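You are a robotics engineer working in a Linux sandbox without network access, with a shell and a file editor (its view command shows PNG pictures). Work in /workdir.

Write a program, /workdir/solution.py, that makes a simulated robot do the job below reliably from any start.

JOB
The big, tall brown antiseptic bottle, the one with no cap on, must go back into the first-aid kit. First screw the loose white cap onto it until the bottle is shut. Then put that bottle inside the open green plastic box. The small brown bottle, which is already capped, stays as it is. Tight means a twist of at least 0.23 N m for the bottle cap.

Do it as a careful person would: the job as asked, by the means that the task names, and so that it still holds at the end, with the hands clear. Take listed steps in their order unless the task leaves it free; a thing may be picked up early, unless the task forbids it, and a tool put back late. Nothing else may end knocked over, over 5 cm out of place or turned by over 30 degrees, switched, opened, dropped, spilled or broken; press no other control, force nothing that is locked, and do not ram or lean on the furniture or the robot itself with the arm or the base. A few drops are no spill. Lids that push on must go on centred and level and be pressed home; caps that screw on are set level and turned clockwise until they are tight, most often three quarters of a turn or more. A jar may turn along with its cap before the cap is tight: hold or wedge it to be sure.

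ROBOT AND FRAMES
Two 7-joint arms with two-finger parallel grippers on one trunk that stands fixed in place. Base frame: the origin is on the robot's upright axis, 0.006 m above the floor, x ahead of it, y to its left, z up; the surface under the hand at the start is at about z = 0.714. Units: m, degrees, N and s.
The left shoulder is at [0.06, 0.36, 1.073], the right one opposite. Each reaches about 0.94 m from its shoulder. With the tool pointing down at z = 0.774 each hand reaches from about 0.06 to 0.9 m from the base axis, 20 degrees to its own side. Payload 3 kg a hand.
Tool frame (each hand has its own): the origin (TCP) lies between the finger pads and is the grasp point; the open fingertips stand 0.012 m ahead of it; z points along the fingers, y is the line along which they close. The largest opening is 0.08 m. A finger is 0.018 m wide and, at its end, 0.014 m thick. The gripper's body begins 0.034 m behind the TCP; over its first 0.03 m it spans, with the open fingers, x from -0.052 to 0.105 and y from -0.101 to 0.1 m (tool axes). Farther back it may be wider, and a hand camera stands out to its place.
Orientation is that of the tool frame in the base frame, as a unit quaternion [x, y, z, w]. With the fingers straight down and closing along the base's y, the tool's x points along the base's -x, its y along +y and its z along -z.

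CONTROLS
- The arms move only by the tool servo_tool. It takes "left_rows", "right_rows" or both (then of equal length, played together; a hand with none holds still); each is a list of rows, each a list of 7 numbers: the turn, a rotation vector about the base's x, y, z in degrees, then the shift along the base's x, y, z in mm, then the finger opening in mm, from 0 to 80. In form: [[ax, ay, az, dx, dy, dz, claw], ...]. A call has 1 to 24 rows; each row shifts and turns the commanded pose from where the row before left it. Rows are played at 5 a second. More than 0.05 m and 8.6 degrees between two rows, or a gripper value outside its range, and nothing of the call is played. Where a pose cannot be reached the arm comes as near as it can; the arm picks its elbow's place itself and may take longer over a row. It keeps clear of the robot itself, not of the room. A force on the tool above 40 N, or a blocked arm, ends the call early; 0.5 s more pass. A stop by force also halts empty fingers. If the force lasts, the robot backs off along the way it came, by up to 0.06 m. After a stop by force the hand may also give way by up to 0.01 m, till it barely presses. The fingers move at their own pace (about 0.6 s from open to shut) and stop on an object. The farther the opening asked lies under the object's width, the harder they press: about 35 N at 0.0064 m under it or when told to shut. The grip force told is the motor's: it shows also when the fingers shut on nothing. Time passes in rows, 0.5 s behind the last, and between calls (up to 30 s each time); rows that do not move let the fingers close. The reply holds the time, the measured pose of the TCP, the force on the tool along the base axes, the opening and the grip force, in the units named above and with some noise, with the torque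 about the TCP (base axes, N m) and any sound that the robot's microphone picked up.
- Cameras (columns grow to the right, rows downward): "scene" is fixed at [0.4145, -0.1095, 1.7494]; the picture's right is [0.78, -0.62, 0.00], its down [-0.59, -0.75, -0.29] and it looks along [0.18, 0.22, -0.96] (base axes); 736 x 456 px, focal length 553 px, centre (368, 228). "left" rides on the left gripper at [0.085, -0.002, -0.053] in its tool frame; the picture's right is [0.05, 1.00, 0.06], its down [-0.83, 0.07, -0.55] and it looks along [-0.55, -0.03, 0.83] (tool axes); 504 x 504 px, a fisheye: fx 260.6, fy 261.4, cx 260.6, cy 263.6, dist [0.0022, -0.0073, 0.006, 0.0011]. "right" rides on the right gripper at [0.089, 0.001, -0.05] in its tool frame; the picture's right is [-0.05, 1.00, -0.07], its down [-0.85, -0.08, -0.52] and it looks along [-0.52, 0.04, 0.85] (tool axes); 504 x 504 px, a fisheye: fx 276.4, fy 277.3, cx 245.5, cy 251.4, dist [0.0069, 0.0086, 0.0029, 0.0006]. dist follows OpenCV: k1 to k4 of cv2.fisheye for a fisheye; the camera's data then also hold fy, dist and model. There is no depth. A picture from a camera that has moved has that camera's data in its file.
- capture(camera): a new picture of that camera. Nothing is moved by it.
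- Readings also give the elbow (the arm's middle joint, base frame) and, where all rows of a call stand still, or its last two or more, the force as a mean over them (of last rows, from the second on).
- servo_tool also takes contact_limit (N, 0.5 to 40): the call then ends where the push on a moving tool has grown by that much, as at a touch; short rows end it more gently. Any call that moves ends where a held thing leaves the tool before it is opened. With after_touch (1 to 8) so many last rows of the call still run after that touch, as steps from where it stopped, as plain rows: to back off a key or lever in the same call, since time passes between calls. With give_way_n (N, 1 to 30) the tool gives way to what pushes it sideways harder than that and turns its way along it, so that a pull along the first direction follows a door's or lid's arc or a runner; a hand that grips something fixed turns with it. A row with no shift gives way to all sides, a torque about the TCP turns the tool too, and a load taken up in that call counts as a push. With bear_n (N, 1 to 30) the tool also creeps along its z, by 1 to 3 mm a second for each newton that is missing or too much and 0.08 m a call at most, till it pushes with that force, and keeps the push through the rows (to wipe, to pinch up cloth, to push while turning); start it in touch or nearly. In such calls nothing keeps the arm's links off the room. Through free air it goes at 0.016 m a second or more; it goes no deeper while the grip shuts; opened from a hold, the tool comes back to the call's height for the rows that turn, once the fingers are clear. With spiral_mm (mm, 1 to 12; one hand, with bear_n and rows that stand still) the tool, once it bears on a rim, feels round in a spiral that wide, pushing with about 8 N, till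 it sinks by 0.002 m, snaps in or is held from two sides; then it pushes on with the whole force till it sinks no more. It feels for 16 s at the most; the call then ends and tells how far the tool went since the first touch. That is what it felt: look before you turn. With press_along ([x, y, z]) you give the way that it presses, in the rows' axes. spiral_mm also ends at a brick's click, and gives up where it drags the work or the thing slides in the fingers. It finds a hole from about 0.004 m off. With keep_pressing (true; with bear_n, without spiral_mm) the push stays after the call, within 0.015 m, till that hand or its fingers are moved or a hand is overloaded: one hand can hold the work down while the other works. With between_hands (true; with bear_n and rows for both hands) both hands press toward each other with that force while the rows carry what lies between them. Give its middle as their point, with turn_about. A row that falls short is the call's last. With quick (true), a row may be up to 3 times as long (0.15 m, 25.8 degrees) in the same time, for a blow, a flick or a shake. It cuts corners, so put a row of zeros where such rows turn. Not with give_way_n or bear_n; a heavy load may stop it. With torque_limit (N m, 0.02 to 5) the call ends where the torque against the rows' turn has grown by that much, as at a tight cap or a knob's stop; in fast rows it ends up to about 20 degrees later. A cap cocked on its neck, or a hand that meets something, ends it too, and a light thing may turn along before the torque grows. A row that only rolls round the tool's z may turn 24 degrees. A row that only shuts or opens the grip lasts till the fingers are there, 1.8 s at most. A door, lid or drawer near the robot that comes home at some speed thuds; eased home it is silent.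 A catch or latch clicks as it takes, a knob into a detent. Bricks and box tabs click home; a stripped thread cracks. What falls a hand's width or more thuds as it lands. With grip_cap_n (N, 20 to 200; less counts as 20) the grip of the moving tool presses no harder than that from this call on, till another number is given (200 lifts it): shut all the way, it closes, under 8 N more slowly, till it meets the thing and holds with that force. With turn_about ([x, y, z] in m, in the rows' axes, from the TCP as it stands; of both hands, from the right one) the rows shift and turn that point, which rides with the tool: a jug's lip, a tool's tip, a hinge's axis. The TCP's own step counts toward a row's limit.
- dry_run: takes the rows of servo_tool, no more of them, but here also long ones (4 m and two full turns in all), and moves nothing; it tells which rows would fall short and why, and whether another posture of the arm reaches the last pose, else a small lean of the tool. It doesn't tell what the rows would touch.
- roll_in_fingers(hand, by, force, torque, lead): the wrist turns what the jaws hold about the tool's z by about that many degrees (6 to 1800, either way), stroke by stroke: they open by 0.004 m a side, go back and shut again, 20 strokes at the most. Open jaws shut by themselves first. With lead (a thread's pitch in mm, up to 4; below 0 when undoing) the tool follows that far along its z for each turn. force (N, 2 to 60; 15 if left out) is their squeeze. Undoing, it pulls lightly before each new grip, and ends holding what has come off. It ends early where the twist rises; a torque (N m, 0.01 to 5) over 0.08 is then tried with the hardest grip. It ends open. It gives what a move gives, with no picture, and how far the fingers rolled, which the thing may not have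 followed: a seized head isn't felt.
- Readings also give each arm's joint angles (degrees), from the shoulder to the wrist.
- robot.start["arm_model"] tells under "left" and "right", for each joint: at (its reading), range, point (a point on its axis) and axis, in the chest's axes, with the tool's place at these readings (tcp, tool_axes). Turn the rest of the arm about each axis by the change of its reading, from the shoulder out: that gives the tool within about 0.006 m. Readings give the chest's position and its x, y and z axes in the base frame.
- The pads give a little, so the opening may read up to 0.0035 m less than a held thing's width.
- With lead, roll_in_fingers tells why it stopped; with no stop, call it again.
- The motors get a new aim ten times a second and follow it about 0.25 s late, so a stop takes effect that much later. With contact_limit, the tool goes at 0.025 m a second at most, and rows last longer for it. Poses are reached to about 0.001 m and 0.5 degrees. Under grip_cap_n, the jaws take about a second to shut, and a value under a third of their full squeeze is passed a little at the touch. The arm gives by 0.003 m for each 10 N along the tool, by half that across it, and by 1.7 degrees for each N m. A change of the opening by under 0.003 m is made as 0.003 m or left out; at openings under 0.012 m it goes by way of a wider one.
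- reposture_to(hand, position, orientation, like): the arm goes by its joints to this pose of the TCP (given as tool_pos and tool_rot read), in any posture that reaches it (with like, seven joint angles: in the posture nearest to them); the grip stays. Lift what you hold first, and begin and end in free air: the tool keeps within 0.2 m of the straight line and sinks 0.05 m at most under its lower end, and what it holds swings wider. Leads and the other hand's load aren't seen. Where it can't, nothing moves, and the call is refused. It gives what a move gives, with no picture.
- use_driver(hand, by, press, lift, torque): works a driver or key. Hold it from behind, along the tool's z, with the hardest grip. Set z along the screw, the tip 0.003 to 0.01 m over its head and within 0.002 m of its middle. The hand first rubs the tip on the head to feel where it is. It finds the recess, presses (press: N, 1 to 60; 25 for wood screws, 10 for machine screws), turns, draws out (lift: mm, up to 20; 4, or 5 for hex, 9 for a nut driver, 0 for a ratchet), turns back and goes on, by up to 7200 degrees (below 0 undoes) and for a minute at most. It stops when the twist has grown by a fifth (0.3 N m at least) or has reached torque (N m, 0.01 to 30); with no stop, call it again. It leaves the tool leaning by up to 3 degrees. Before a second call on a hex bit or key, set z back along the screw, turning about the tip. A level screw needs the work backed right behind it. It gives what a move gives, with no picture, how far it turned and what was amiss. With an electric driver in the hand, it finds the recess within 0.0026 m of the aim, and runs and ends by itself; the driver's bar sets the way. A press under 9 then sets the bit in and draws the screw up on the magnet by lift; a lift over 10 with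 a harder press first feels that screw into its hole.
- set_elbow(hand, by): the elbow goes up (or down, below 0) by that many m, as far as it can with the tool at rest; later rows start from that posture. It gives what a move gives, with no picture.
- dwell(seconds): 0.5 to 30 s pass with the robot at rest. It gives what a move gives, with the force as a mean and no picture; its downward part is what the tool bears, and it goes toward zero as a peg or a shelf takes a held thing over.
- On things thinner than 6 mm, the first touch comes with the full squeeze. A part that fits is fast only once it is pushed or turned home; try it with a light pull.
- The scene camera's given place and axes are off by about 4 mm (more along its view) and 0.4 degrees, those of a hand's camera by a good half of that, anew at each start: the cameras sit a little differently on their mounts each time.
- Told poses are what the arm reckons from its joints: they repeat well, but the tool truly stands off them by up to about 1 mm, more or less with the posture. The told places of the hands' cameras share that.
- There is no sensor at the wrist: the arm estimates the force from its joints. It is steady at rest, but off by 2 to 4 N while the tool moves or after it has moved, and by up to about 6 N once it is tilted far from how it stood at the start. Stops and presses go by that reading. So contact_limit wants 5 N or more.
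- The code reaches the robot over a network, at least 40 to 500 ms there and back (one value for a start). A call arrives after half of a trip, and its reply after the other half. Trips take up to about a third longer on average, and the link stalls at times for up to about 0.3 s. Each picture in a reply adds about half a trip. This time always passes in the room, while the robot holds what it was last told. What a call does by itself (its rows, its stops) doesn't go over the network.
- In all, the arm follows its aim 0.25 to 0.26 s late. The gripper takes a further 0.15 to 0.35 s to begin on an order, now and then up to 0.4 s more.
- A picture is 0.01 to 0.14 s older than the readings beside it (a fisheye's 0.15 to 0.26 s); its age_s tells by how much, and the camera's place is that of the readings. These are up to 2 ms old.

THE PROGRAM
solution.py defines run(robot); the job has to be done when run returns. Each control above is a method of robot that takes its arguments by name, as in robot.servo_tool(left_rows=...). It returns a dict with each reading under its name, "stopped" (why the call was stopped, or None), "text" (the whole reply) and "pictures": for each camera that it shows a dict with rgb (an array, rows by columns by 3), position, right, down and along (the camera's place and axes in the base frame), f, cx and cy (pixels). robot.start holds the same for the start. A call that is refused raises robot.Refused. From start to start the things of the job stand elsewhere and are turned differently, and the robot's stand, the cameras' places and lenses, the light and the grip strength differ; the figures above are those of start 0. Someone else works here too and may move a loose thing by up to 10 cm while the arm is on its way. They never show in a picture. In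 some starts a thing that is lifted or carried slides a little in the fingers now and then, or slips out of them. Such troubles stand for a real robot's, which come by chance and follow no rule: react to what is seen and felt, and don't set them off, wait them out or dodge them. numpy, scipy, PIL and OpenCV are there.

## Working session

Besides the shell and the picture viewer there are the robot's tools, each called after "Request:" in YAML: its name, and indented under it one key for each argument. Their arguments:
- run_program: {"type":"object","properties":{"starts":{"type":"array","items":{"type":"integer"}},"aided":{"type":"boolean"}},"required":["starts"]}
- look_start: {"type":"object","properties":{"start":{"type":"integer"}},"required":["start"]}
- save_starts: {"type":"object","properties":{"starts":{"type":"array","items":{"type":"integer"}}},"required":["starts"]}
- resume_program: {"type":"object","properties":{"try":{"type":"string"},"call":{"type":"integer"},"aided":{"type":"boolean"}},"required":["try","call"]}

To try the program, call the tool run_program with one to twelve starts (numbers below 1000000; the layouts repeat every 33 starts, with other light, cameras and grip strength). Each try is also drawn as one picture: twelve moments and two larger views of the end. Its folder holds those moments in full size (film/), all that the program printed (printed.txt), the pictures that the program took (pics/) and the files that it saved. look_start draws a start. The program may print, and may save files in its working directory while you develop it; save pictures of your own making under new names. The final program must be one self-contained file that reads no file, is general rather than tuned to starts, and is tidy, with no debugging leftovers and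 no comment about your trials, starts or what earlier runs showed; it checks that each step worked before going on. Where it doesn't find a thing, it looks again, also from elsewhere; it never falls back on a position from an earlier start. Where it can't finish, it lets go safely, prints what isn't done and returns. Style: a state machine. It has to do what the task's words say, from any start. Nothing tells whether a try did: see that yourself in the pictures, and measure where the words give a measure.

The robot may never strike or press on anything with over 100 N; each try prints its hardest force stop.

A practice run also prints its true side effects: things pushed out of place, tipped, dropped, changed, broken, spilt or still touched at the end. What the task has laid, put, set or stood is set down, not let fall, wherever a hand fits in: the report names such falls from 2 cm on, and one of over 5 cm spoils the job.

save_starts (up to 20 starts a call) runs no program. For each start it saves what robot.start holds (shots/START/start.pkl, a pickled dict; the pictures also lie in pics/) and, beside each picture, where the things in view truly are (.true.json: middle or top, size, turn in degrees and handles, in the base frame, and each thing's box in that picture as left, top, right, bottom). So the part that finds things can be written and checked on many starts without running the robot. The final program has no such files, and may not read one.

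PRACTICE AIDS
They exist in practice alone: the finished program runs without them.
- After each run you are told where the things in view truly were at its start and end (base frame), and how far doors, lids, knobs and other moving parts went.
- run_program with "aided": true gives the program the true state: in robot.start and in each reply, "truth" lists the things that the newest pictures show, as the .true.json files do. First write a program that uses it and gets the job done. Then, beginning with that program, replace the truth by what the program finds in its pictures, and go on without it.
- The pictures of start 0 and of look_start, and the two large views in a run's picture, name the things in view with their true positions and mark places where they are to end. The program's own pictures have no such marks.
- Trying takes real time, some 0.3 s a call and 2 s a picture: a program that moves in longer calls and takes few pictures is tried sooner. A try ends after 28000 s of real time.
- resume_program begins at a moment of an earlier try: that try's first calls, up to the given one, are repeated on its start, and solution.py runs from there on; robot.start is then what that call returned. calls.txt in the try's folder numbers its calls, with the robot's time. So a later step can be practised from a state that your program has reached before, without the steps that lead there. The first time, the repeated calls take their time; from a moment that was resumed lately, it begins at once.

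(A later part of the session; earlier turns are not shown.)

Request:
run_program:
  starts: [100,114,116,129,151,159,205,317,423,555]
  aided: true

```text
start 100: the program ran to its end; ended at 218 s after 135 calls; force stops 0; side effects: none; picture: runs/012_start100/film.png
truly, at the start (base frame, m): antiseptic bottle middle [0.613, 0.268, 0.783], turned -161.0 degrees; first-aid box middle [0.84, 0.183, 0.754], turned -83.0 degrees; bottle cap middle [0.555, 0.194, 0.727], turned -91.0 degrees; tablet strip middle [0.713, 0.285, 0.719], turned 11.0 degrees; tablet strip middle [0.774, 0.002, 0.73], turned -74.0 degrees; tape spool middle [0.77, 0.315, 0.729], turned -83.0 degrees; plaster pack middle [0.764, 0.0, 0.722], turned -75.0 degrees; bottle cap middle [0.753, 0.216, 0.732], turned 7.0 degrees; short tablet strip middle [0.772, 0.233, 0.735], turned 97.0 degrees; cotton wool wad middle [0.791, 0.261, 0.725]; eye drop carton middle [0.81, 0.313, 0.732], turned -85.0 degrees; antiseptic bottle middle [0.759, 0.174, 0.732], turned 7.0 degrees
truly, at the end (base frame, m): antiseptic bottle middle [0.842, 0.214, 0.786], turned -173.0 degrees; first-aid box middle [0.84, 0.183, 0.754], turned -83.0 degrees; bottle cap middle [0.842, 0.214, 0.845], turned -169.0 degrees; tablet strip middle [0.713, 0.285, 0.719], turned 11.0 degrees; bottle cap middle [0.753, 0.216, 0.732], turned 7.0 degrees; tape spool middle [0.77, 0.315, 0.729], turned -83.0 degrees; short tablet strip middle [0.772, 0.233, 0.735], turned 97.0 degrees; cotton wool wad middle [0.791, 0.261, 0.725]; eye drop carton middle [0.81, 0.313, 0.732], turned -85.0 degrees; antiseptic bottle middle [0.759, 0.174, 0.732], turned 7.0 degrees; cut tablet strip middle [0.787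, 0.207, 0.722], turned -83.0 degrees; vitamin strip middle [0.82, 0.167, 0.722], turned -82.0 degrees; cotton bud pouch middle [0.885, 0.316, 0.724]; medicine spoon middle [0.817, 0.128, 0.723], turned -81.0 degrees; empty foil wrapper middle [0.847, 0.153, 0.726], its own corners [[0.814, 0.155, 0.725], [0.827, 0.127, 0.726], [0.88, 0.15, 0.725], [0.867, 0.179, 0.724]], 100% lying open; antacid strip middle [0.902, 0.17, 0.722], turned -72.0 degrees
truly, parts that move: left bench drawer slides from 0 (shut) to 330 (open) mm: 0 at the start, 0 to 0 on the way, 0 at the end
neck 0.0175 42.6
True 0.0175
hold 0.029
cap 0.0223
True 0.0223
True 0.0223
seat [-0.0032  0.0014  0.1357]
-0.04 0.0 | -0.21 0.01 | 0.18 0.0 | 0.19 -0.06 | -0.1 0.05 | 0.83 0.74 | grip 0.023
True 0.023
True 0.023
down [ 0.00023709 -0.00097082  0.1282    ] [-0.4  1.9  1.6]

start 114: the program ran to its end; ended at 220 s after 132 calls; force stops 0; side effects: none; picture: runs/012_start114/film.png
truly, at the start (base frame, m): antiseptic bottle middle [0.644, -0.067, 0.778], turned 105.0 degrees; first-aid box middle [0.803, -0.052, 0.749], turned -95.0 degrees; tablet strip middle [0.7, 0.074, 0.715], turned -1.0 degrees; tape spool middle [0.762, 0.092, 0.726], turned -95.0 degrees; bottle cap middle [0.549, 0.024, 0.723], turned -148.0 degrees; eye drop carton middle [0.801, 0.082, 0.727], turned -97.0 degrees; short tablet strip middle [0.747, 0.011, 0.731], turned 85.0 degrees; cotton wool wad middle [0.774, 0.037, 0.721]; bottle cap middle [0.725, -0.001, 0.727], turned -5.0 degrees; tablet strip middle [0.698, -0.2, 0.725], turned -89.0 degrees; plaster pack middle [0.688, -0.2, 0.717], turned -89.0 degrees; cut tablet strip middle [0.756, -0.018, 0.718], turned -95.0 degrees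; cotton bud pouch middle [0.875, 0.069, 0.72]; antiseptic bottle middle [0.722, -0.044, 0.728], turned -5.0 degrees
truly, at the end (base frame, m): antiseptic bottle middle [0.813, -0.022, 0.781], turned -5.0 degrees; first-aid box middle [0.803, -0.052, 0.749], turned -95.0 degrees; tablet strip middle [0.698, -0.2, 0.725], turned -89.0 degrees; plaster pack middle [0.688, -0.2, 0.717], turned -89.0 degrees; tube cap middle [0.768, -0.22, 0.723], turned 1.0 degrees; tablet strip middle [0.7, 0.074, 0.715], turned -1.0 degrees; tape spool middle [0.762, 0.092, 0.726], turned -95.0 degrees; ointment tube middle [0.768, -0.182, 0.718], turned 1.0 degrees; crepe bandage middle [0.82, -0.177, 0.734]; eye drop carton middle [0.801, 0.082, 0.727], turned -97.0 degrees; bottle cap middle [0.813, -0.022, 0.84], turned 124.0 degrees; cotton wool wad middle [0.774, 0.037, 0.721]; short tablet strip middle [0.747, 0.011, 0.731], turned 85.0 degrees; bottle cap middle [0.725, -0.001, 0.727], turned -5.0 degrees; medicine spoon middle [0.769, -0.101, 0.719], turned -93.0 degrees; antiseptic bottle middle [0.722, -0.044, 0.728], turned -5.0 degrees
neck 0.0172 19.9
True 0.0172
hold 0.0292
cap 0.0224
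True 0.0224
True 0.0224
seat [-0.0047  0.0023  0.1361]
0.08 0.16 | 0.02 -0.06 | 0.01 0.06 | 0.12 0.12 | 0.11 0.09 | 0.72 0.66 | grip 0.0228
True 0.0228
True 0.0228
down [ 0.00043004 -0.00064245  0.1274    ] [-1.2 -0.4  0.5]

start 116: the program ran to its end; ended at 223 s after 145 calls; force stops 1, the hardest at 41 N; side effects: none; picture: runs/012_start116/film.png
truly, at the start (base frame, m): antiseptic bottle middle [0.631, 0.104, 0.793], turned 171.0 degrees; first-aid box middle [0.862, 0.118, 0.764], turned -88.0 degrees; bottle cap middle [0.599, 0.157, 0.737], turned -104.0 degrees; tablet strip middle [0.773, -0.033, 0.74], turned -82.0 degrees; plaster pack middle [0.762, -0.034, 0.732], turned -82.0 degrees; tablet strip middle [0.745, 0.231, 0.73], turned 6.0 degrees; tape spool middle [0.804, 0.256, 0.74], turned -88.0 degrees; bottle cap middle [0.779, 0.159, 0.742], turned 2.0 degrees; tube cap middle [0.847, -0.052, 0.737], turned 8.0 degrees; short tablet strip middle [0.799, 0.174, 0.745], turned 91.0 degrees; ointment tube middle [0.842, -0.015, 0.732], turned 8.0 degrees; cotton wool wad middle [0.821, 0.2, 0.736]; eye drop carton middle [0.844, 0.251, 0.743], turned -90.0 degrees; antiseptic bottle middle [0.78, 0.116, 0.742], turned 2.0 degrees
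truly, at the end (base frame, m): antiseptic bottle middle [0.341, -0.034, 0.742], turned 58.0 degrees; first-aid box middle [0.862, 0.118, 0.764], turned -88.0 degrees; tablet strip middle [0.745, 0.231, 0.73], turned 6.0 degrees; tape spool middle [0.804, 0.256, 0.74], turned -88.0 degrees; bottle cap middle [0.779, 0.159, 0.742], turned 2.0 degrees; short tablet strip middle [0.799, 0.174, 0.745], turned 91.0 degrees; eye drop carton middle [0.844, 0.251, 0.743], turned -90.0 degrees; cotton wool wad middle [0.821, 0.2, 0.736]; antiseptic bottle middle [0.78, 0.116, 0.742], turned 2.0 degrees; cut tablet strip middle [0.812, 0.146, 0.732], turned -88.0 degrees; vitamin strip middle [0.84, 0.104, 0.733], turned -87.0 degrees; cotton bud pouch middle [0.92, 0.247, 0.735]; medicine spoon middle [0.834, 0.065, 0.733], turned -87.0 degrees; empty foil wrapper middle [0.866, 0.087, 0.736], its own corners [[0.834, 0.093, 0.736], [0.844, 0.064, 0.736], [0.899, 0.082, 0.735], [0.889, 0.111, 0.735]], 100% lying open; tablet strip middle [0.773, -0.033, 0.74], turned -82.0 degrees
truly, parts that move: left bench drawer slides from 0 (shut) to 330 (open) mm: 0 at the start, 0 to 0 on the way, 0 at the end
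neck 0.017 19.7
True 0.017
hold 0.0295
cap 0.0226
True 0.0226
True 0.0226
seat [-0.0011  0.0009  0.1353]
0.18 0.51 | 0.04 0.28 | 0.15 -0.24 | -0.02 -0.21 | 0.34 0.35 | 0.62 0.28 | -0.16 -0.18 | 0.18 0.16 | -0.26 -0.08 | grip 0.0
True 0.0
True 0.0
lost {'name': 'antiseptic bottle', 'centre': [0.341, -0.034, 0.742], 'size': [0.053, 0.031, 0.132], 'yaw': 58.0, 'tilt': 90, 'foot_top_z': [0.726, 0.759]}

start 129: the program ran to its end; ended at 281 s after 148 calls; force stops 0; side effects: none; picture: runs/012_start129/film.png
truly, at the start (base frame, m): antiseptic bottle middle [0.283, -0.009, 0.796], turned -52.0 degrees; first-aid box middle [0.77, 0.06, 0.767], turned -87.0 degrees; bottle cap middle [0.51, 0.096, 0.74], turned -103.0 degrees; tablet strip middle [0.62, 0.164, 0.732], turned 18.0 degrees; tablet strip middle [0.622, -0.084, 0.743], turned -135.0 degrees; tape spool middle [0.709, 0.196, 0.743], turned -87.0 degrees; bottle cap middle [0.686, 0.099, 0.745], turned 3.0 degrees; plaster pack middle [0.615, -0.077, 0.735], turned -135.0 degrees; short tablet strip middle [0.706, 0.114, 0.748], turned 93.0 degrees; cotton wool wad middle [0.729, 0.147, 0.738]; eye drop carton middle [0.749, 0.191, 0.746], turned -89.0 degrees; antiseptic bottle middle [0.688, 0.056, 0.745], turned 3.0 degrees; tube cap middle [0.76, -0.115, 0.741], turned 9.0 degrees; cut tablet strip middle [0.719, 0.087, 0.735], turned -87.0 degrees; ointment tube middle [0.753, -0.075, 0.736], turned 9.0 degrees; crepe bandage middle [0.805, -0.062, 0.751]
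truly, at the end (base frame, m): antiseptic bottle middle [0.77, 0.092, 0.799], turned -176.0 degrees; first-aid box middle [0.77, 0.06, 0.767], turned -87.0 degrees; tape spool middle [0.709, 0.196, 0.743], turned -87.0 degrees; bottle cap middle [0.77, 0.092, 0.858], turned 178.0 degrees; tablet strip middle [0.62, 0.164, 0.732], turned 18.0 degrees; eye drop carton middle [0.749, 0.191, 0.746], turned -89.0 degrees; cotton wool wad middle [0.729, 0.147, 0.738]; short tablet strip middle [0.706, 0.114, 0.748], turned 93.0 degrees; bottle cap middle [0.686, 0.099, 0.745], turned 3.0 degrees; cotton bud pouch middle [0.825, 0.189, 0.737]; cut tablet strip middle [0.719, 0.087, 0.735], turned -87.0 degrees; antiseptic bottle middle [0.688, 0.056, 0.745], turned 3.0 degrees; vitamin strip middle [0.748, 0.045, 0.735], turned -86.0 degrees; tablet strip middle [0.622, -0.084, 0.743], turned -135.0 degrees; tube cap middle [0.76, -0.115, 0.741], turned 9.0 degrees; plaster pack middle [0.615, -0.077, 0.735], turned -135.0 degrees
neck 0.0172 34.9
True 0.0172
hold 0.0292
cap 0.0226
True 0.0226
True 0.0226
seat [-0.0008  0.0006  0.1354]
-0.15 -0.02 | -0.08 0.1 | 0.06 0.06 | -0.1 -0.09 | -0.38 -0.39 | 0.5 0.57 | 0.89 0.57 | 0.29 0.25 | 0.7 0.57 | grip 0.023
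True 0.023
True 0.023
down [-0.0023184   0.00198218  0.1239    ] [-2.7  0.9  1.4]

start 151: the program ran to its end; ended at 197 s after 132 calls; force stops 0; side effects: none; picture: runs/012_start151/film.png
truly, at the start (base frame, m): antiseptic bottle middle [0.529, 0.14, 0.781], turned -111.0 degrees; first-aid box middle [0.82, 0.064, 0.752], turned -86.0 degrees; tablet strip middle [0.72, -0.082, 0.728], turned -121.0 degrees; plaster pack middle [0.711, -0.076, 0.72], turned -121.0 degrees; tube cap middle [0.813, -0.108, 0.725], turned 10.0 degrees; bottle cap middle [0.546, 0.076, 0.725], turned -52.0 degrees; ointment tube middle [0.806, -0.071, 0.72], turned 10.0 degrees; antiseptic bottle middle [0.738, 0.058, 0.73], turned 5.0 degrees
truly, at the end (base frame, m): antiseptic bottle middle [0.823, 0.097, 0.784], turned -176.0 degrees; first-aid box middle [0.82, 0.064, 0.752], turned -86.0 degrees; tablet strip middle [0.698, 0.171, 0.718], turned 8.0 degrees; tape spool middle [0.756, 0.199, 0.728], turned -86.0 degrees; bottle cap middle [0.823, 0.097, 0.843], turned -133.0 degrees; eye drop carton middle [0.796, 0.195, 0.73], turned -88.0 degrees; cotton wool wad middle [0.778, 0.15, 0.725]; short tablet strip middle [0.755, 0.117, 0.733], turned 94.0 degrees; bottle cap middle [0.735, 0.101, 0.73], turned 5.0 degrees; cut tablet strip middle [0.769, 0.089, 0.72], turned -85.0 degrees; antiseptic bottle middle [0.739, 0.058, 0.73], turned 5.0 degrees; cotton bud pouch middle [0.872, 0.194, 0.723]; vitamin strip middle [0.799, 0.048, 0.721], turned -85.0 degrees; tablet strip middle [0.72, -0.082, 0.728], turned -121.0 degrees; plaster pack middle [0.711, -0.076, 0.72], turned -121.0 degrees; tube cap middle [0.813, -0.108, 0.725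], turned 10.0 degrees
neck 0.0172 27.5
True 0.0172
hold 0.0294
cap 0.0228
True 0.0228
True 0.0226
seat [0.0009 0.0003 0.1367]
0.03 -0.06 | -0.14 0.18 | 0.18 0.04 | -0.03 0.09 | 0.09 0.16 | 0.77 0.61 | grip 0.0231
True 0.0231
True 0.0231
down [ 0.00024439 -0.00087083  0.1277    ] [ 0.1 -1.5  5.3]

start 159: the program ran to its end; ended at 226 s after 139 calls; force stops 0; side effects: none; picture: runs/012_start159/film.png
truly, at the start (base frame, m): antiseptic bottle middle [0.686, -0.102, 0.781], turned -82.0 degrees; first-aid box middle [0.895, -0.003, 0.752], turned -95.0 degrees; bottle cap middle [0.644, 0.076, 0.725], turned -102.0 degrees; tablet strip middle [0.793, 0.124, 0.717], turned -2.0 degrees; tape spool middle [0.855, 0.141, 0.727], turned 84.0 degrees; bottle cap middle [0.817, 0.048, 0.73], turned -5.0 degrees; short tablet strip middle [0.839, 0.06, 0.733], turned 84.0 degrees; cotton wool wad middle [0.866, 0.084, 0.723]; eye drop carton middle [0.894, 0.13, 0.729], turned -98.0 degrees; antiseptic bottle middle [0.814, 0.005, 0.73], turned -5.0 degrees; cut tablet strip middle [0.849, 0.031, 0.72], turned -95.0 degrees; vitamin strip middle [0.871, -0.015, 0.72], turned -95.0 degrees; cotton bud pouch middle [0.968, 0.117, 0.722]; medicine spoon middle [0.86, -0.052, 0.721], turned -94.0 degrees; tablet strip middle [0.796, -0.115, 0.728], turned -95.0 degrees; empty foil wrapper middle [0.895, -0.034, 0.724], its own corners [[0.864, -0.025, 0.723], [0.87, -0.055, 0.724], [0.926, -0.044, 0.723], [0.921, -0.014, 0.723]], 100% lying open
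truly, at the end (base frame, m): antiseptic bottle middle [0.901, 0.03, 0.784], turned 175.0 degrees; first-aid box middle [0.895, -0.003, 0.752], turned -95.0 degrees; tablet strip middle [0.793, 0.124, 0.717], turned -2.0 degrees; tape spool middle [0.855, 0.141, 0.727], turned 84.0 degrees; bottle cap middle [0.817, 0.048, 0.73], turned -5.0 degrees; tube cap middle [0.858, -0.171, 0.725], turned 0.0 degrees; bottle cap middle [0.901, 0.03, 0.843], turned 163.0 degrees; tablet strip middle [0.796, -0.115, 0.728], turned -95.0 degrees; plaster pack middle [0.786, -0.114, 0.72], turned -95.0 degrees; short tablet strip middle [0.839, 0.06, 0.733], turned 84.0 degrees; eye drop carton middle [0.894, 0.13, 0.729], turned -98.0 degrees; cotton wool wad middle [0.866, 0.084, 0.723]; ointment tube middle [0.858, -0.133, 0.72], turned 0.0 degrees; antiseptic bottle middle [0.814, 0.005, 0.73], turned -5.0 degrees
truly, parts that move: left bench drawer slides from 0 (shut) to 330 (open) mm: 0 at the start, 0 to 0 on the way, 0 at the end
neck 0.0174 20.8
True 0.0174
hold 0.0294
cap 0.0227
True 0.0227
True 0.0227
seat [-0.001   0.      0.1354]
0.03 -0.04 | 0.34 -0.01 | -0.08 -0.01 | -0.24 -0.04 | 0.24 0.0 | 0.28 0.35 | 0.77 0.73 | grip 0.0227
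True 0.0227
True 0.0227
down [-0.00106996 -0.00034245  0.1251    ] [ 0.3 -1.5  0.9]

start 205: the program ran to its end; ended at 219 s after 134 calls; force stops 0; side effects: none; picture: runs/012_start205/film.png
truly, at the start (base frame, m): antiseptic bottle middle [0.452, -0.258, 0.786], turned -56.0 degrees; first-aid box middle [0.811, 0.039, 0.757], turned -87.0 degrees; tape spool middle [0.752, 0.176, 0.732], turned 92.0 degrees; tablet strip middle [0.693, 0.15, 0.722], turned 6.0 degrees; short tablet strip middle [0.747, 0.094, 0.738], turned 92.0 degrees; bottle cap middle [0.727, 0.079, 0.735], turned 3.0 degrees; eye drop carton middle [0.791, 0.171, 0.734], turned -90.0 degrees; cotton wool wad middle [0.771, 0.126, 0.728]; antiseptic bottle middle [0.729, 0.036, 0.735], turned 3.0 degrees; cut tablet strip middle [0.76, 0.066, 0.725], turned -87.0 degrees; bottle cap middle [0.529, 0.075, 0.73], turned -47.0 degrees; vitamin strip middle [0.789, 0.024, 0.725], turned -87.0 degrees; cotton bud pouch middle [0.867, 0.168, 0.727]; empty foil wrapper middle [0.816, 0.008, 0.729], its own corners [[0.783, 0.013, 0.729], [0.794, -0.016, 0.729], [0.848, 0.003, 0.728], [0.838, 0.032, 0.728]], 100% lying open; medicine spoon middle [0.783, -0.015, 0.726], turned -86.0 degrees; tablet strip middle [0.671, -0.076, 0.733], turned -107.0 degrees
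truly, at the end (base frame, m): antiseptic bottle middle [0.812, 0.072, 0.789], turned -177.0 degrees; first-aid box middle [0.811, 0.039, 0.757], turned -87.0 degrees; tape spool middle [0.752, 0.176, 0.732], turned 92.0 degrees; tablet strip middle [0.693, 0.15, 0.722], turned 6.0 degrees; bottle cap middle [0.812, 0.072, 0.848], turned -126.0 degrees; eye drop carton middle [0.791, 0.171, 0.734], turned -90.0 degrees; cotton wool wad middle [0.771, 0.126, 0.728]; short tablet strip middle [0.747, 0.094, 0.738], turned 92.0 degrees; bottle cap middle [0.727, 0.079, 0.735], turned 3.0 degrees; cut tablet strip middle [0.76, 0.066, 0.725], turned -87.0 degrees; cotton bud pouch middle [0.867, 0.168, 0.727]; antiseptic bottle middle [0.729, 0.036, 0.735], turned 3.0 degrees; tube cap middle [0.799, -0.132, 0.73], turned 8.0 degrees; tablet strip middle [0.671, -0.076, 0.733], turned -107.0 degrees; plaster pack middle [0.661, -0.072, 0.725], turned -108.0 degrees; vitamin strip middle [0.789, 0.024, 0.725], turned -87.0 degrees
neck 0.017 20.7
True 0.017
hold 0.0294
cap 0.0227
True 0.0227
True 0.0227
seat [-0.0008  0.0007  0.1356]
-0.06 0.05 | -0.12 -0.02 | 0.11 -0.11 | -0.24 -0.27 | 0.23 0.15 | 1.03 0.64 | grip 0.0229
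True 0.0229
True 0.0229
down [-0.0003184   0.00208218  0.1236    ] [-1.4 -0.2 -0.5]

start 317: the program ran to its end; ended at 179 s after 134 calls; force stops 0; side effects: none; picture: runs/012_start317/film.png
truly, at the start (base frame, m): antiseptic bottle middle [0.372, 0.102, 0.795], turned 57.0 degrees; first-aid box middle [0.785, 0.086, 0.766], turned -86.0 degrees; bottle cap middle [0.514, 0.119, 0.739], turned -40.0 degrees; tablet strip middle [0.664, 0.194, 0.732], turned 8.0 degrees; tablet strip middle [0.707, -0.066, 0.742], turned -81.0 degrees; plaster pack middle [0.697, -0.066, 0.734], turned -81.0 degrees; tape spool middle [0.722, 0.221, 0.743], turned -86.0 degrees; tube cap middle [0.777, -0.086, 0.739], turned 10.0 degrees; bottle cap middle [0.7, 0.124, 0.744], turned 4.0 degrees; short tablet strip middle [0.72, 0.139, 0.747], turned 93.0 degrees; eye drop carton middle [0.762, 0.217, 0.743], turned -88.0 degrees; ointment tube middle [0.77, -0.048, 0.735], turned 10.0 degrees; cotton wool wad middle [0.741, 0.166, 0.738]; antiseptic bottle middle [0.704, 0.081, 0.744], turned 4.0 degrees; cut tablet strip middle [0.734, 0.112, 0.734], turned -86.0 degrees; crepe bandage middle [0.821, -0.036, 0.751]
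truly, at the end (base frame, m): antiseptic bottle middle [0.787, 0.118, 0.798], turned 4.0 degrees; first-aid box middle [0.785, 0.086, 0.766], turned -86.0 degrees; bottle cap middle [0.787, 0.118, 0.857], turned -120.0 degrees; tape spool middle [0.722, 0.221, 0.743], turned -86.0 degrees; tablet strip middle [0.664, 0.194, 0.732], turned 8.0 degrees; eye drop carton middle [0.762, 0.217, 0.743], turned -88.0 degrees; short tablet strip middle [0.72, 0.139, 0.747], turned 93.0 degrees; cotton wool wad middle [0.741, 0.166, 0.738]; bottle cap middle [0.7, 0.124, 0.744], turned 4.0 degrees; cut tablet strip middle [0.734, 0.112, 0.734], turned -86.0 degrees; cotton bud pouch middle [0.838, 0.216, 0.737]; antiseptic bottle middle [0.704, 0.081, 0.744], turned 4.0 degrees; vitamin strip middle [0.764, 0.071, 0.735], turned -85.0 degrees; empty foil wrapper middle [0.791, 0.055, 0.738], its own corners [[0.758, 0.059, 0.738], [0.769, 0.03, 0.738], [0.823, 0.051, 0.737], [0.812, 0.08, 0.737]], 100% lying open; medicine spoon middle [0.759, 0.032, 0.735], turned -85.0 degrees; tablet strip middle [0.707, -0.066, 0.742], turned -81.0 degrees
neck 0.017 43.6
True 0.017
hold 0.0292
cap 0.0224
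True 0.0227
True 0.0224
seat [-0.0033 -0.0002  0.1367]
0.11 -0.12 | -0.07 -0.1 | 0.08 0.01 | 0.04 -0.12 | -0.17 0.03 | 0.79 0.76 | grip 0.0227
True 0.0227
True 0.0227
down [1.44386909e-04 2.91680230e-05 1.27800000e-01] [-0.8 -0.5  0.4]

start 423: the program ran to its end; ended at 184 s after 133 calls; force stops 0; side effects: none; picture: runs/012_start423/film.png
truly, at the start (base frame, m): antiseptic bottle middle [0.686, -0.102, 0.781], turned -82.0 degrees; first-aid box middle [0.895, -0.003, 0.752], turned -95.0 degrees; bottle cap middle [0.644, 0.075, 0.725], turned -102.0 degrees; tablet strip middle [0.793, 0.124, 0.717], turned -2.0 degrees; tape spool middle [0.855, 0.14, 0.727], turned 84.0 degrees
truly, at the end (base frame, m): antiseptic bottle middle [0.903, 0.029, 0.784], turned 175.0 degrees; first-aid box middle [0.895, -0.004, 0.752], turned -95.0 degrees; tablet strip middle [0.793, 0.124, 0.717], turned -2.0 degrees; tape spool middle [0.855, 0.14, 0.727], turned 84.0 degrees; bottle cap middle [0.818, 0.048, 0.73], turned -5.0 degrees; tube cap middle [0.858, -0.171, 0.725], turned 0.0 degrees; tablet strip middle [0.796, -0.116, 0.728], turned -95.0 degrees; plaster pack middle [0.786, -0.114, 0.72], turned -95.0 degrees; bottle cap middle [0.903, 0.029, 0.843], turned 173.0 degrees; short tablet strip middle [0.839, 0.06, 0.733], turned 84.0 degrees; eye drop carton middle [0.894, 0.13, 0.729], turned -98.0 degrees; cotton wool wad middle [0.866, 0.084, 0.723]; ointment tube middle [0.858, -0.134, 0.72], turned 0.0 degrees; antiseptic bottle middle [0.814, 0.005, 0.73], turned -5.0 degrees
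truly, parts that move: left bench drawer slides from 0 (shut) to 330 (open) mm: 0 at the start, 0 to 0 on the way, 0 at the end
neck 0.0174 44.2
True 0.0174
hold 0.029
cap 0.0227
True 0.0227
True 0.0227
seat [ 0.0003 -0.0003  0.136 ]
0.07 0.04 | -0.04 0.02 | 0.03 -0.01 | -0.07 -0.07 | -0.22 -0.12 | 0.66 0.66 | grip 0.0231
True 0.0231
True 0.0231
down [ 0.00093004 -0.00014245  0.1274    ] [ 0.1  0.5 -1.5]

start 555: the program ran to its end; ended at 188 s after 139 calls; force stops 0; side effects: none; picture: runs/012_start555/film.png
truly, at the start (base frame, m): antiseptic bottle middle [0.686, -0.102, 0.781], turned -82.0 degrees; first-aid box middle [0.895, -0.003, 0.752], turned -95.0 degrees; bottle cap middle [0.644, 0.076, 0.725], turned -102.0 degrees
truly, at the end (base frame, m): antiseptic bottle middle [0.904, 0.03, 0.784], turned 175.0 degrees; first-aid box middle [0.895, -0.003, 0.752], turned -95.0 degrees; tablet strip middle [0.793, 0.124, 0.717], turned -2.0 degrees; tape spool middle [0.855, 0.141, 0.727], turned 84.0 degrees; bottle cap middle [0.817, 0.048, 0.73], turned -5.0 degrees; tube cap middle [0.858, -0.171, 0.725], turned 0.0 degrees; short tablet strip middle [0.839, 0.06, 0.733], turned 84.0 degrees; eye drop carton middle [0.894, 0.13, 0.729], turned -98.0 degrees; bottle cap middle [0.904, 0.03, 0.843], turned 162.0 degrees; tablet strip middle [0.796, -0.115, 0.728], turned -95.0 degrees; plaster pack middle [0.786, -0.114, 0.72], turned -95.0 degrees; cotton wool wad middle [0.866, 0.084, 0.723]; ointment tube middle [0.858, -0.133, 0.72], turned 0.0 degrees; antiseptic bottle middle [0.814, 0.005, 0.73], turned -5.0 degrees
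truly, parts that move: left bench drawer slides from 0 (shut) to 330 (open) mm: 0 at the start, 0 to 0 on the way, 0 at the end
neck 0.0176 32.8
True 0.0176
hold 0.0295
cap 0.0227
True 0.0227
True 0.0227
seat [-0.0016 -0.0009  0.1358]
-0.09 -0.17 | 0.04 -0.11 | -0.07 -0.01 | 0.12 0.14 | 0.3 0.26 | 0.32 0.53 | 0.96 0.67 | grip 0.0227
True 0.0227
True 0.0227
down [0.00033004 0.00055755 0.1269    ] [-0.4  1.7  2.6]
```

```bash
cd /workdir/runs; grep -E "reach|limit at|repos|sound|thud|left the|lips|lid" 012_*/log.txt | sed -E 's/ F \[[^]]*\] Tz [-0-9. ]* w/ w/' | cut -c1-300 | head -20
```

```text
012_start100/log.txt:134 217.4 repos l {} [0.6201, 0.2994, 1.0002] w 0.0499 0.0 q [4, 7, 1, 120, 0, 52, -83] 
012_start114/log.txt:131 219.0 repos l {} [0.6196, 0.3006, 1.0] w 0.0496 0.0 q [5, 7, 1, 120, 0, 52, -83] 
012_start116/log.txt:114 183.3 servo l {} [0.4508, -0.0727, 0.916] w 0.0592 0.1 q [18, 20, 30, 119, -17, 44, -29] ['stops so far: 1, the hardest at 41 N', 'stopped in row 3 (right hand): the force on the tool passed its limit at 41 N (the readings are from after the stop); the commanded pose is now 
012_start116/log.txt:122 194.9 servo l {} [0.7677, 0.1745, 0.927] w 0.0598 0.0 q [-8, 36, 19, 103, -67, 4, -125] ['heard: thud', 'stops so far: 1, the hardest at 41 N']
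012_start116/log.txt:142 222.7 repos l {} [0.6202, 0.3001, 0.9991] w 0.0 18.5 q [4, 7, 1, 120, 0, 52, -83] ['stops so far: 1, the hardest at 41 N']
012_start129/log.txt:147 279.8 repos l {} [0.6202, 0.2995, 1.0003] w 0.05 0.0 q [5, 7, 0, 120, 0, 52, -83] 
012_start151/log.txt:131 196.4 repos l {} [0.6201, 0.3, 0.9998] w 0.0502 0.0 q [2, 7, 3, 120, 0, 52, -83] 
012_start159/log.txt:138 225.9 repos l {} [0.6195, 0.2996, 1.0003] w 0.0498 0.0 q [3, 7, 2, 120, 0, 52, -83] 
012_start205/log.txt:133 218.2 repos l {} [0.6201, 0.2999, 0.9998] w 0.0498 0.1 q [4, 7, 1, 120, 0, 52, -83] 
012_start317/log.txt:133 179.0 repos l {} [0.6198, 0.3001, 1.0004] w 0.0497 0.0 q [1, 7, 4, 120, 0, 52, -83] 
012_start423/log.txt:132 183.8 repos l {} [0.62, 0.2995, 1.0009] w 0.0502 0.2 q [4, 7, 2, 120, 0, 52, -83] 
012_start555/log.txt:138 188.2 repos l {} [0.6199, 0.2999, 0.9995] w 0.0497 0.0 q [0, 7, 6, 120, 0, 52, -83] 
```

```bash
cd /workdir; ls; cat src/head.py src/arms.py
```

```text
dev
pics
runs
shots
solution.py
src
start0
import cv2
import numpy as np
from scipy import ndimage
from scipy.optimize import least_squares
from scipy.spatial.transform import Rotation

UP = np.array([0.0, 0.0, 1.0])
SHOULDER = {"left": (0.06, 0.36, 1.073), "right": (0.06, -0.36, 1.073)}
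# Resting pose of each hand: position, azimuth, joint angles.
REST = {"left": ((0.62, 0.30, 1.0), 90.0, (6, 8, 0, 120, 0, 52, -84)),
        "right": ((0.62, -0.38, 1.0), 270.0, (-2, 8, 0, 120, 0, 52, -92))}


def heading(degrees):
    return np.array([np.cos(np.radians(degrees)), np.sin(np.radians(degrees)), 0.0])


def bearing(vector):
    return float(np.degrees(np.arctan2(vector[1], vector[0])))


def wrap(degrees, period=360.0):
    return (degrees + period / 2) % period - period / 2


# ---------------------------------------------------------------- arms

def attitude(azimuth, lean=0.0):
    """Tool axes with the camera toward azimuth and the fingers leaning that way from straight down."""
    out, a = heading(azimuth), np.radians(lean)
    x, z = out * np.cos(a) + UP * np.sin(a), out * np.sin(a) - UP * np.cos(a)
    return np.column_stack([x, np.cross(z, x), z])


class Hand:
    """One arm. Its jaws stay level, so a pose is a position, an azimuth and a lean."""

    def __init__(self, robot, readings, name):
        self.robot, self.readings, self.name = robot, readings, name
        self.rest, self.mid_azimuth, self.rest_joints = REST[name]
        self.shoulder = np.array(SHOULDER[name])
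        self.claw = 80.0
        self.resync()

    pos = property(lambda self: np.array(self.readings[self.name + "_tool_pos"]))
    axes = property(lambda self: Rotation.from_quat(self.readings[self.name + "_tool_rot"]).as_matrix())
    width = property(lambda self: self.readings[self.name + "_gripper_width"])
    force = property(lambda self: np.array(self.readings[self.name + "_wrist_force"]))
    twist = property(lambda self: self.readings[self.name + "_torque"][2])

    def wrapped(self, azimuth):
        """The same azimuth, counted within the wrist's range."""
        return self.mid_azimuth + wrap(azimuth - self.mid_azimuth)

    def resync(self):
        """Takes the measured pose as the commanded one."""
        self.goal, self.goal_axes = self.pos, self.axes
        _, y, z = self.goal_axes.T
        self.azimuth = self.wrapped(bearing(y) + 90)
        self.lean = np.degrees(np.arctan2(z @ heading(self.azimuth), -z[2]))

    def call(self, control, **arguments):
        reply = getattr(self.robot, control)(**arguments)
        self.readings.update(reply)
        return reply

    def play(self, rows, **options):
        return self.call("servo_tool", **{self.name + "_rows": rows}, **options)

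    def rows_to(self, pos, azimuth, lean, step, turn):
        """Rows to a pose, each with the pose it commands. Rounding is carried from row to row."""
        swing = np.hypot(azimuth - self.azimuth, lean - self.lean)
        count = int(max(1, np.ceil(np.linalg.norm(pos - self.goal) / step), np.ceil(swing / turn)))
        at, axes, rows = self.goal, self.goal_axes, []
        for share in np.arange(1, count + 1) / count:
            wanted = attitude(self.azimuth + share * (azimuth - self.azimuth), self.lean + share * (lean - self.lean))
            spin = Rotation.from_matrix(wanted @ axes.T).as_rotvec(degrees=True)
            spin = (spin * min(1.0, 8.4 / (np.linalg.norm(spin) + 1e-9))).round(1)
            shift = ((self.goal + share * (pos - self.goal) - at) * 1000).round(1)
            at, axes = at + shift / 1000, Rotation.from_rotvec(spin, degrees=True).as_matrix() @ axes
            rows.append(([*map(float, spin), *map(float, shift), self.claw], at, axes))
        return rows

    def move(self, pos, azimuth=None, lean=None, step=0.04, turn=7.5, **options):
        """Goes straight to a pose. Returns False if the move ended early or fell short."""
        azimuth = self.azimuth if azimuth is None else self.wrapped(azimuth)
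        lean = self.lean if lean is None else lean
        rows = self.rows_to(np.asarray(pos, float), azimuth, lean, step, turn)
        for first in range(0, len(rows), 24):
            part = rows[first:first + 24]
            reply = self.play([row for row, _, _ in part], **options)
            if reply["stopped"] or "out of reach" in reply["text"]:
                self.resync()
                return False
            _, self.goal, self.goal_axes = part[-1]
        self.azimuth, self.lean = azimuth, lean
        return True

    def settle(self, pos, azimuth=None, lean=None, within=0.0005):
        """Moves to a pose in free air and trims what the arm misses it by."""
        if not self.move(pos, azimuth, lean, step=0.02):
            return False
        for _ in range(4):
            miss = self.pos - pos
            if np.linalg.norm(miss[:2]) < within and abs(miss[2]) < 0.001:
                break
            self.goal = self.goal + 0.6 * miss
            self.move(pos)
        return True

    def reaches(self, pos, azimuth, lean):
        rows = self.rows_to(np.asarray(pos, float), self.wrapped(azimuth), lean, step=0.06, turn=8.4)
        reply = self.robot.dry_run(**{self.name + "_rows": [row for row, _, _ in rows[:24]]})
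        return "every row is in reach" in reply["text"]

    def jaws(self, opening_mm, force=200):
        """Opens or shuts the jaws and returns the opening once they have come to rest."""
        self.claw = float(opening_mm)
        for _ in range(3):
            self.play([[0, 0, 0, 0, 0, 0, self.claw]], grip_cap_n=force)
            if abs(self.width * 1000 - self.claw) < 2 or (self.claw == 0 and self.readings[self.name + "_grip_force"] > 10):
                break
        return self.width

    def grip(self, size, force=200):
        """Closes gently on a thing of about that size and returns the width held."""
        if self.width > size + 0.014:
            self.jaws(round(size * 1000) + 10)
        self.jaws(0, 20)
        return self.jaws(0, force) if force > 20 else self.width

    def press(self, newtons, rows=4, **options):
        """Creeps along the fingers until the tool pushes with that force."""
        self.play([[0, 0, 0, 0, 0, 0, self.claw]] * rows, bear_n=newtons, **options)
        self.goal = self.pos

    def park(self):
        """Goes up and to the side, from where the camera overlooks the table."""
        if self.pos[2] < self.rest[2] - 0.06:
            self.move([*self.goal[:2], self.rest[2] - 0.04])
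        self.move(self.rest, self.mid_azimuth, 0.0)
        if np.abs(np.subtract(self.readings[self.name + "_joint angles"], self.rest_joints)).max() > 20:
            try:
                self.call("reposture_to", hand=self.name, position=list(self.rest), like=list(self.rest_joints),
                          orientation=Rotation.from_matrix(attitude(self.mid_azimuth)).as_quat().tolist())
            except self.robot.Refused:
                return
            self.resync()
```

```bash
cd /workdir; cat dev/spy.py dev/aided.py; ls runs
```

```text
import pickle, time
class Spy:
    """Development wrapper: logs every call and keeps every picture with its readings."""
    def __init__(s, robot):
        s.r = robot; s.start = robot.start; s.Refused = robot.Refused; s.last = dict(robot.start); s.n = 0; s.k = 0; s.tag = ''
        s.log = open('log.txt', 'w')
    def __getattr__(s, name):
        def f(**k):
            r = getattr(s.r, name)(**k); s.k += 1
            s.last.update({a: b for a, b in r.items() if a != 'pictures'})
            if name == 'capture':
                s.n += 1; pickle.dump({**s.last, **r}, open(f"snap{s.n:02d}_{k['camera']}_{s.tag}.pkl", 'wb'))
                T = [(t['name'][:3], t['centre'], t['yaw'], t['tilt']) for t in r.get('truth', []) if t['name'] == 'bottle cap' and t['centre'][0] < .66 or t['name'] == 'antiseptic bottle' and t['size'][2] > .12]
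                print(s.k, 'capture', s.n, k['camera'], s.tag, T, file=s.log, flush=True)
            else:
                h = k.get('hand') or ('left' if 'left_rows' in k else 'right'); l = s.last; o = 'left' if h == 'right' else 'right'
                extra = [x[:150] for x in r['text'].split('\n') if not x.startswith(('t:', 'left_', 'right_', 'chest', 'left joints', 'right joints'))]
                print(s.k, l['t'], name[:5], h[0], {a[:7]: b for a, b in k.items() if np.isscalar(b) and a != 'hand'}, l[h + '_tool_pos'], 'F', l[h + '_wrist_force'], 'Tz', l[h + '_torque'][2], l[o + '_torque'][2], 'w', l[h + '_gripper_width'], l[h + '_grip_force'], 'q', [int(x) for x in l[h + '_joint angles']], extra or '', file=s.log, flush=True)
            return r
        return f

def run(robot):
    robot=Spy(robot);rd=dict(robot.start)
    L,R=Hand(robot,rd,'left'),Hand(robot,rd,'right');K={}
    def look(c,tag):
        robot.tag=tag;T=robot.capture(camera=c)['truth']
        for t in T:
            if t['name']=='antiseptic bottle' and t['size'][2]>.12: K['b']=t
            if t['name']=='first-aid box': K['x']=t
            if t['name']=='bottle cap' and not (t['tilt']>80 and t['centre'][0]>.66): K['c']=t
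    def foot(k): return np.array([*K[k]['centre'][:2],tz])
    for h in sorted((L,R),key=lambda h:-abs(h.pos[1])): h.park()
    for c in('scene','left','right'): look(c,'survey')
    tz=K['x']['foot_top_z'][0]
    def shift(h,W,yaw,gz):
        d=wrap(yaw-K['b']['yaw'],180);az=(150 if h is L else 210)-d/2
        for hh in(.23,.16):
            for i in range(3):
                P=foot('b');h.move(P+UP*hh,az,0);look(h.name,'bottle')
                if np.linalg.norm(P-foot('b'))<.004: break
                print('bottle moved',P,foot('b'));h.move(P+UP*.23)
        d=wrap(yaw-K['b']['yaw'],180)
        h.move(foot('b')+UP*gz,step=.01);print('neck',h.grip(.018),rd[h.name+'_grip_force']);look(h.name,'ingrip')
        h.move(h.goal+UP*lift,step=.005);print(h.move(W+UP*(gz+lift),az+d,step=.015,turn=6),h.width);look(h.name,'ingrip')
        h.move(W+UP*(gz-.001),step=.003,contact_limit=6);h.jaws(80);h.move(W+UP*.23);look(h.name,'bottle')
    C=foot('c');W=np.array([.45,min(-.08,C[1]-.17),tz])
    h=L if foot('b')[1]>-.08 else R
    P=foot('b');u=(W-P)/np.linalg.norm(W-P);t=np.clip((C-P)@u,0,np.linalg.norm(W-P));lift=.03 if np.linalg.norm(P+t*u-C)<.05 else .008
    shift(h,W,90,.121)
    if h is R: R.park()
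    W=foot('b')
    L.move(W+UP*.26,170,0)
    for az,lean,back,hh in((170,-20,.07,.19),(170,0,0,.155),(95,0,0,.2),(20,0,0,.155)):
        L.move(W+UP*hh+heading(az)*back,az,lean);look('left','calib')
    L.move(W+[0,.08,.27],90,0)
    az=270+wrap(K['b']['yaw']-90,180);H=W+heading(az)*.014+UP*.078;z=attitude(az,-60)[:,2]
    R.move(H-z*.07+UP*.1,az,-60);R.move(H-z*.07);look('right','prehold')
    R.move(H,step=.01);print('hold',R.grip(.03));R.move(H-UP*.0015);look('right','hold')
    L.move(W+UP*.2,90,0);look('left','neck');L.move(W+UP*.15,90,0);look('left','neck')
    N=foot('b');L.move(W+UP*.22)
    L.move(foot('c')+UP*.22);look('left','cap')
    for hh in(.12,.055):
        for i in range(3):
            P=foot('c');L.move(P+UP*hh);look('left','cap')
            if np.linalg.norm(P-foot('c'))<.004: break
            print('cap moved',P,foot('c'))
    L.settle(foot('c')+UP*.017);print('cap',L.grip(.023,25));look('left','capheld')
    print(L.move(L.goal+UP*.17,step=.025),L.width);look('left','capheld')
    print(L.move(N+UP*.187,step=.025),L.width);L.settle(N+UP*.157);look('left','capheld')
    if L.width<.015:
        L.park();[look(c,'lost') for c in('scene','left')];print('lost',K['c']);return
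    L.press(10,spiral_mm=3);print('seat',L.pos-N);look('left','seated')
    if L.pos[2]-tz>.142: return
    P=L.pos
    for k in range(9):
        L.jaws(32);L.move(P-UP*.0005*min(k,6),122);t0=L.twist-R.twist;L.jaws(0,25)
        L.move(L.goal,62,turn=5);t1=L.twist-R.twist;L.jaws(32);print(round(t1-t0,2),round(t1-L.twist+R.twist,2),end=' | ')
        if t1-L.twist+R.twist>.6: break
    L.jaws(60);L.move(L.goal+UP*.03,90);look('left','capped');L.move(W+UP*.26,90);look('left','capped')
    R.move(H);R.jaws(80);R.move(H-z*.08);look('right','capped');R.park()
    by=K['x']['yaw']+90;G=foot('x')+heading(by+90)*.032+heading(by)*.005
    h=L;az=bearing(G-h.shoulder);az2=90+wrap(K['b']['yaw']-90,180)-(by-az)
    h.move(G+UP*.2-heading(az)*.1,az,40);look(h.name,'box');h.move(G+UP*.14-heading(az)*.04,az,40);look(h.name,'box')
    h.move(G+UP*.22-heading(az)*.1)
    P=foot('b')+UP*.125;z=attitude(az2,40)[:,2]
    h.move(P-z*.04+UP*.08,az2,40);look(h.name,'final');h.move(P-z*.04);look(h.name,'final');P=foot('b')+UP*.125
    h.move(P,step=.01);print('grip',h.grip(.023));look(h.name,'carry')
    print(h.move(P+UP*.095,step=.02),h.width);look(h.name,'carry')
    print(h.move(G+UP*.22,az,step=.02),h.width);look(h.name,'carry')
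    if h.width<.015:
        h.park();[look(c,'lost') for c in('scene','left','right')];print('lost',K['b']);return
    h.move(G+UP*.145,step=.015);look(h.name,'carry');h.move(G+UP*.12,step=.003,contact_limit=6);print('down',h.pos-G,h.force)
    h.jaws(50);h.move(h.goal-attitude(az,40)[:,2]*.06,step=.015);look(h.name,'placed');pass
    h.move(h.goal-heading(az)*.1+UP*.08);h.park();look('scene','end')
003_start0
004_start0
005_start0
006_start0
007_start0
008_start0
009_start0
010_start0
011_start1
011_start25
011_start27
011_start4
012_start100
012_start114
012_start116
012_start129
012_start151
012_start159
012_start205
012_start317
012_start423
012_start555
```

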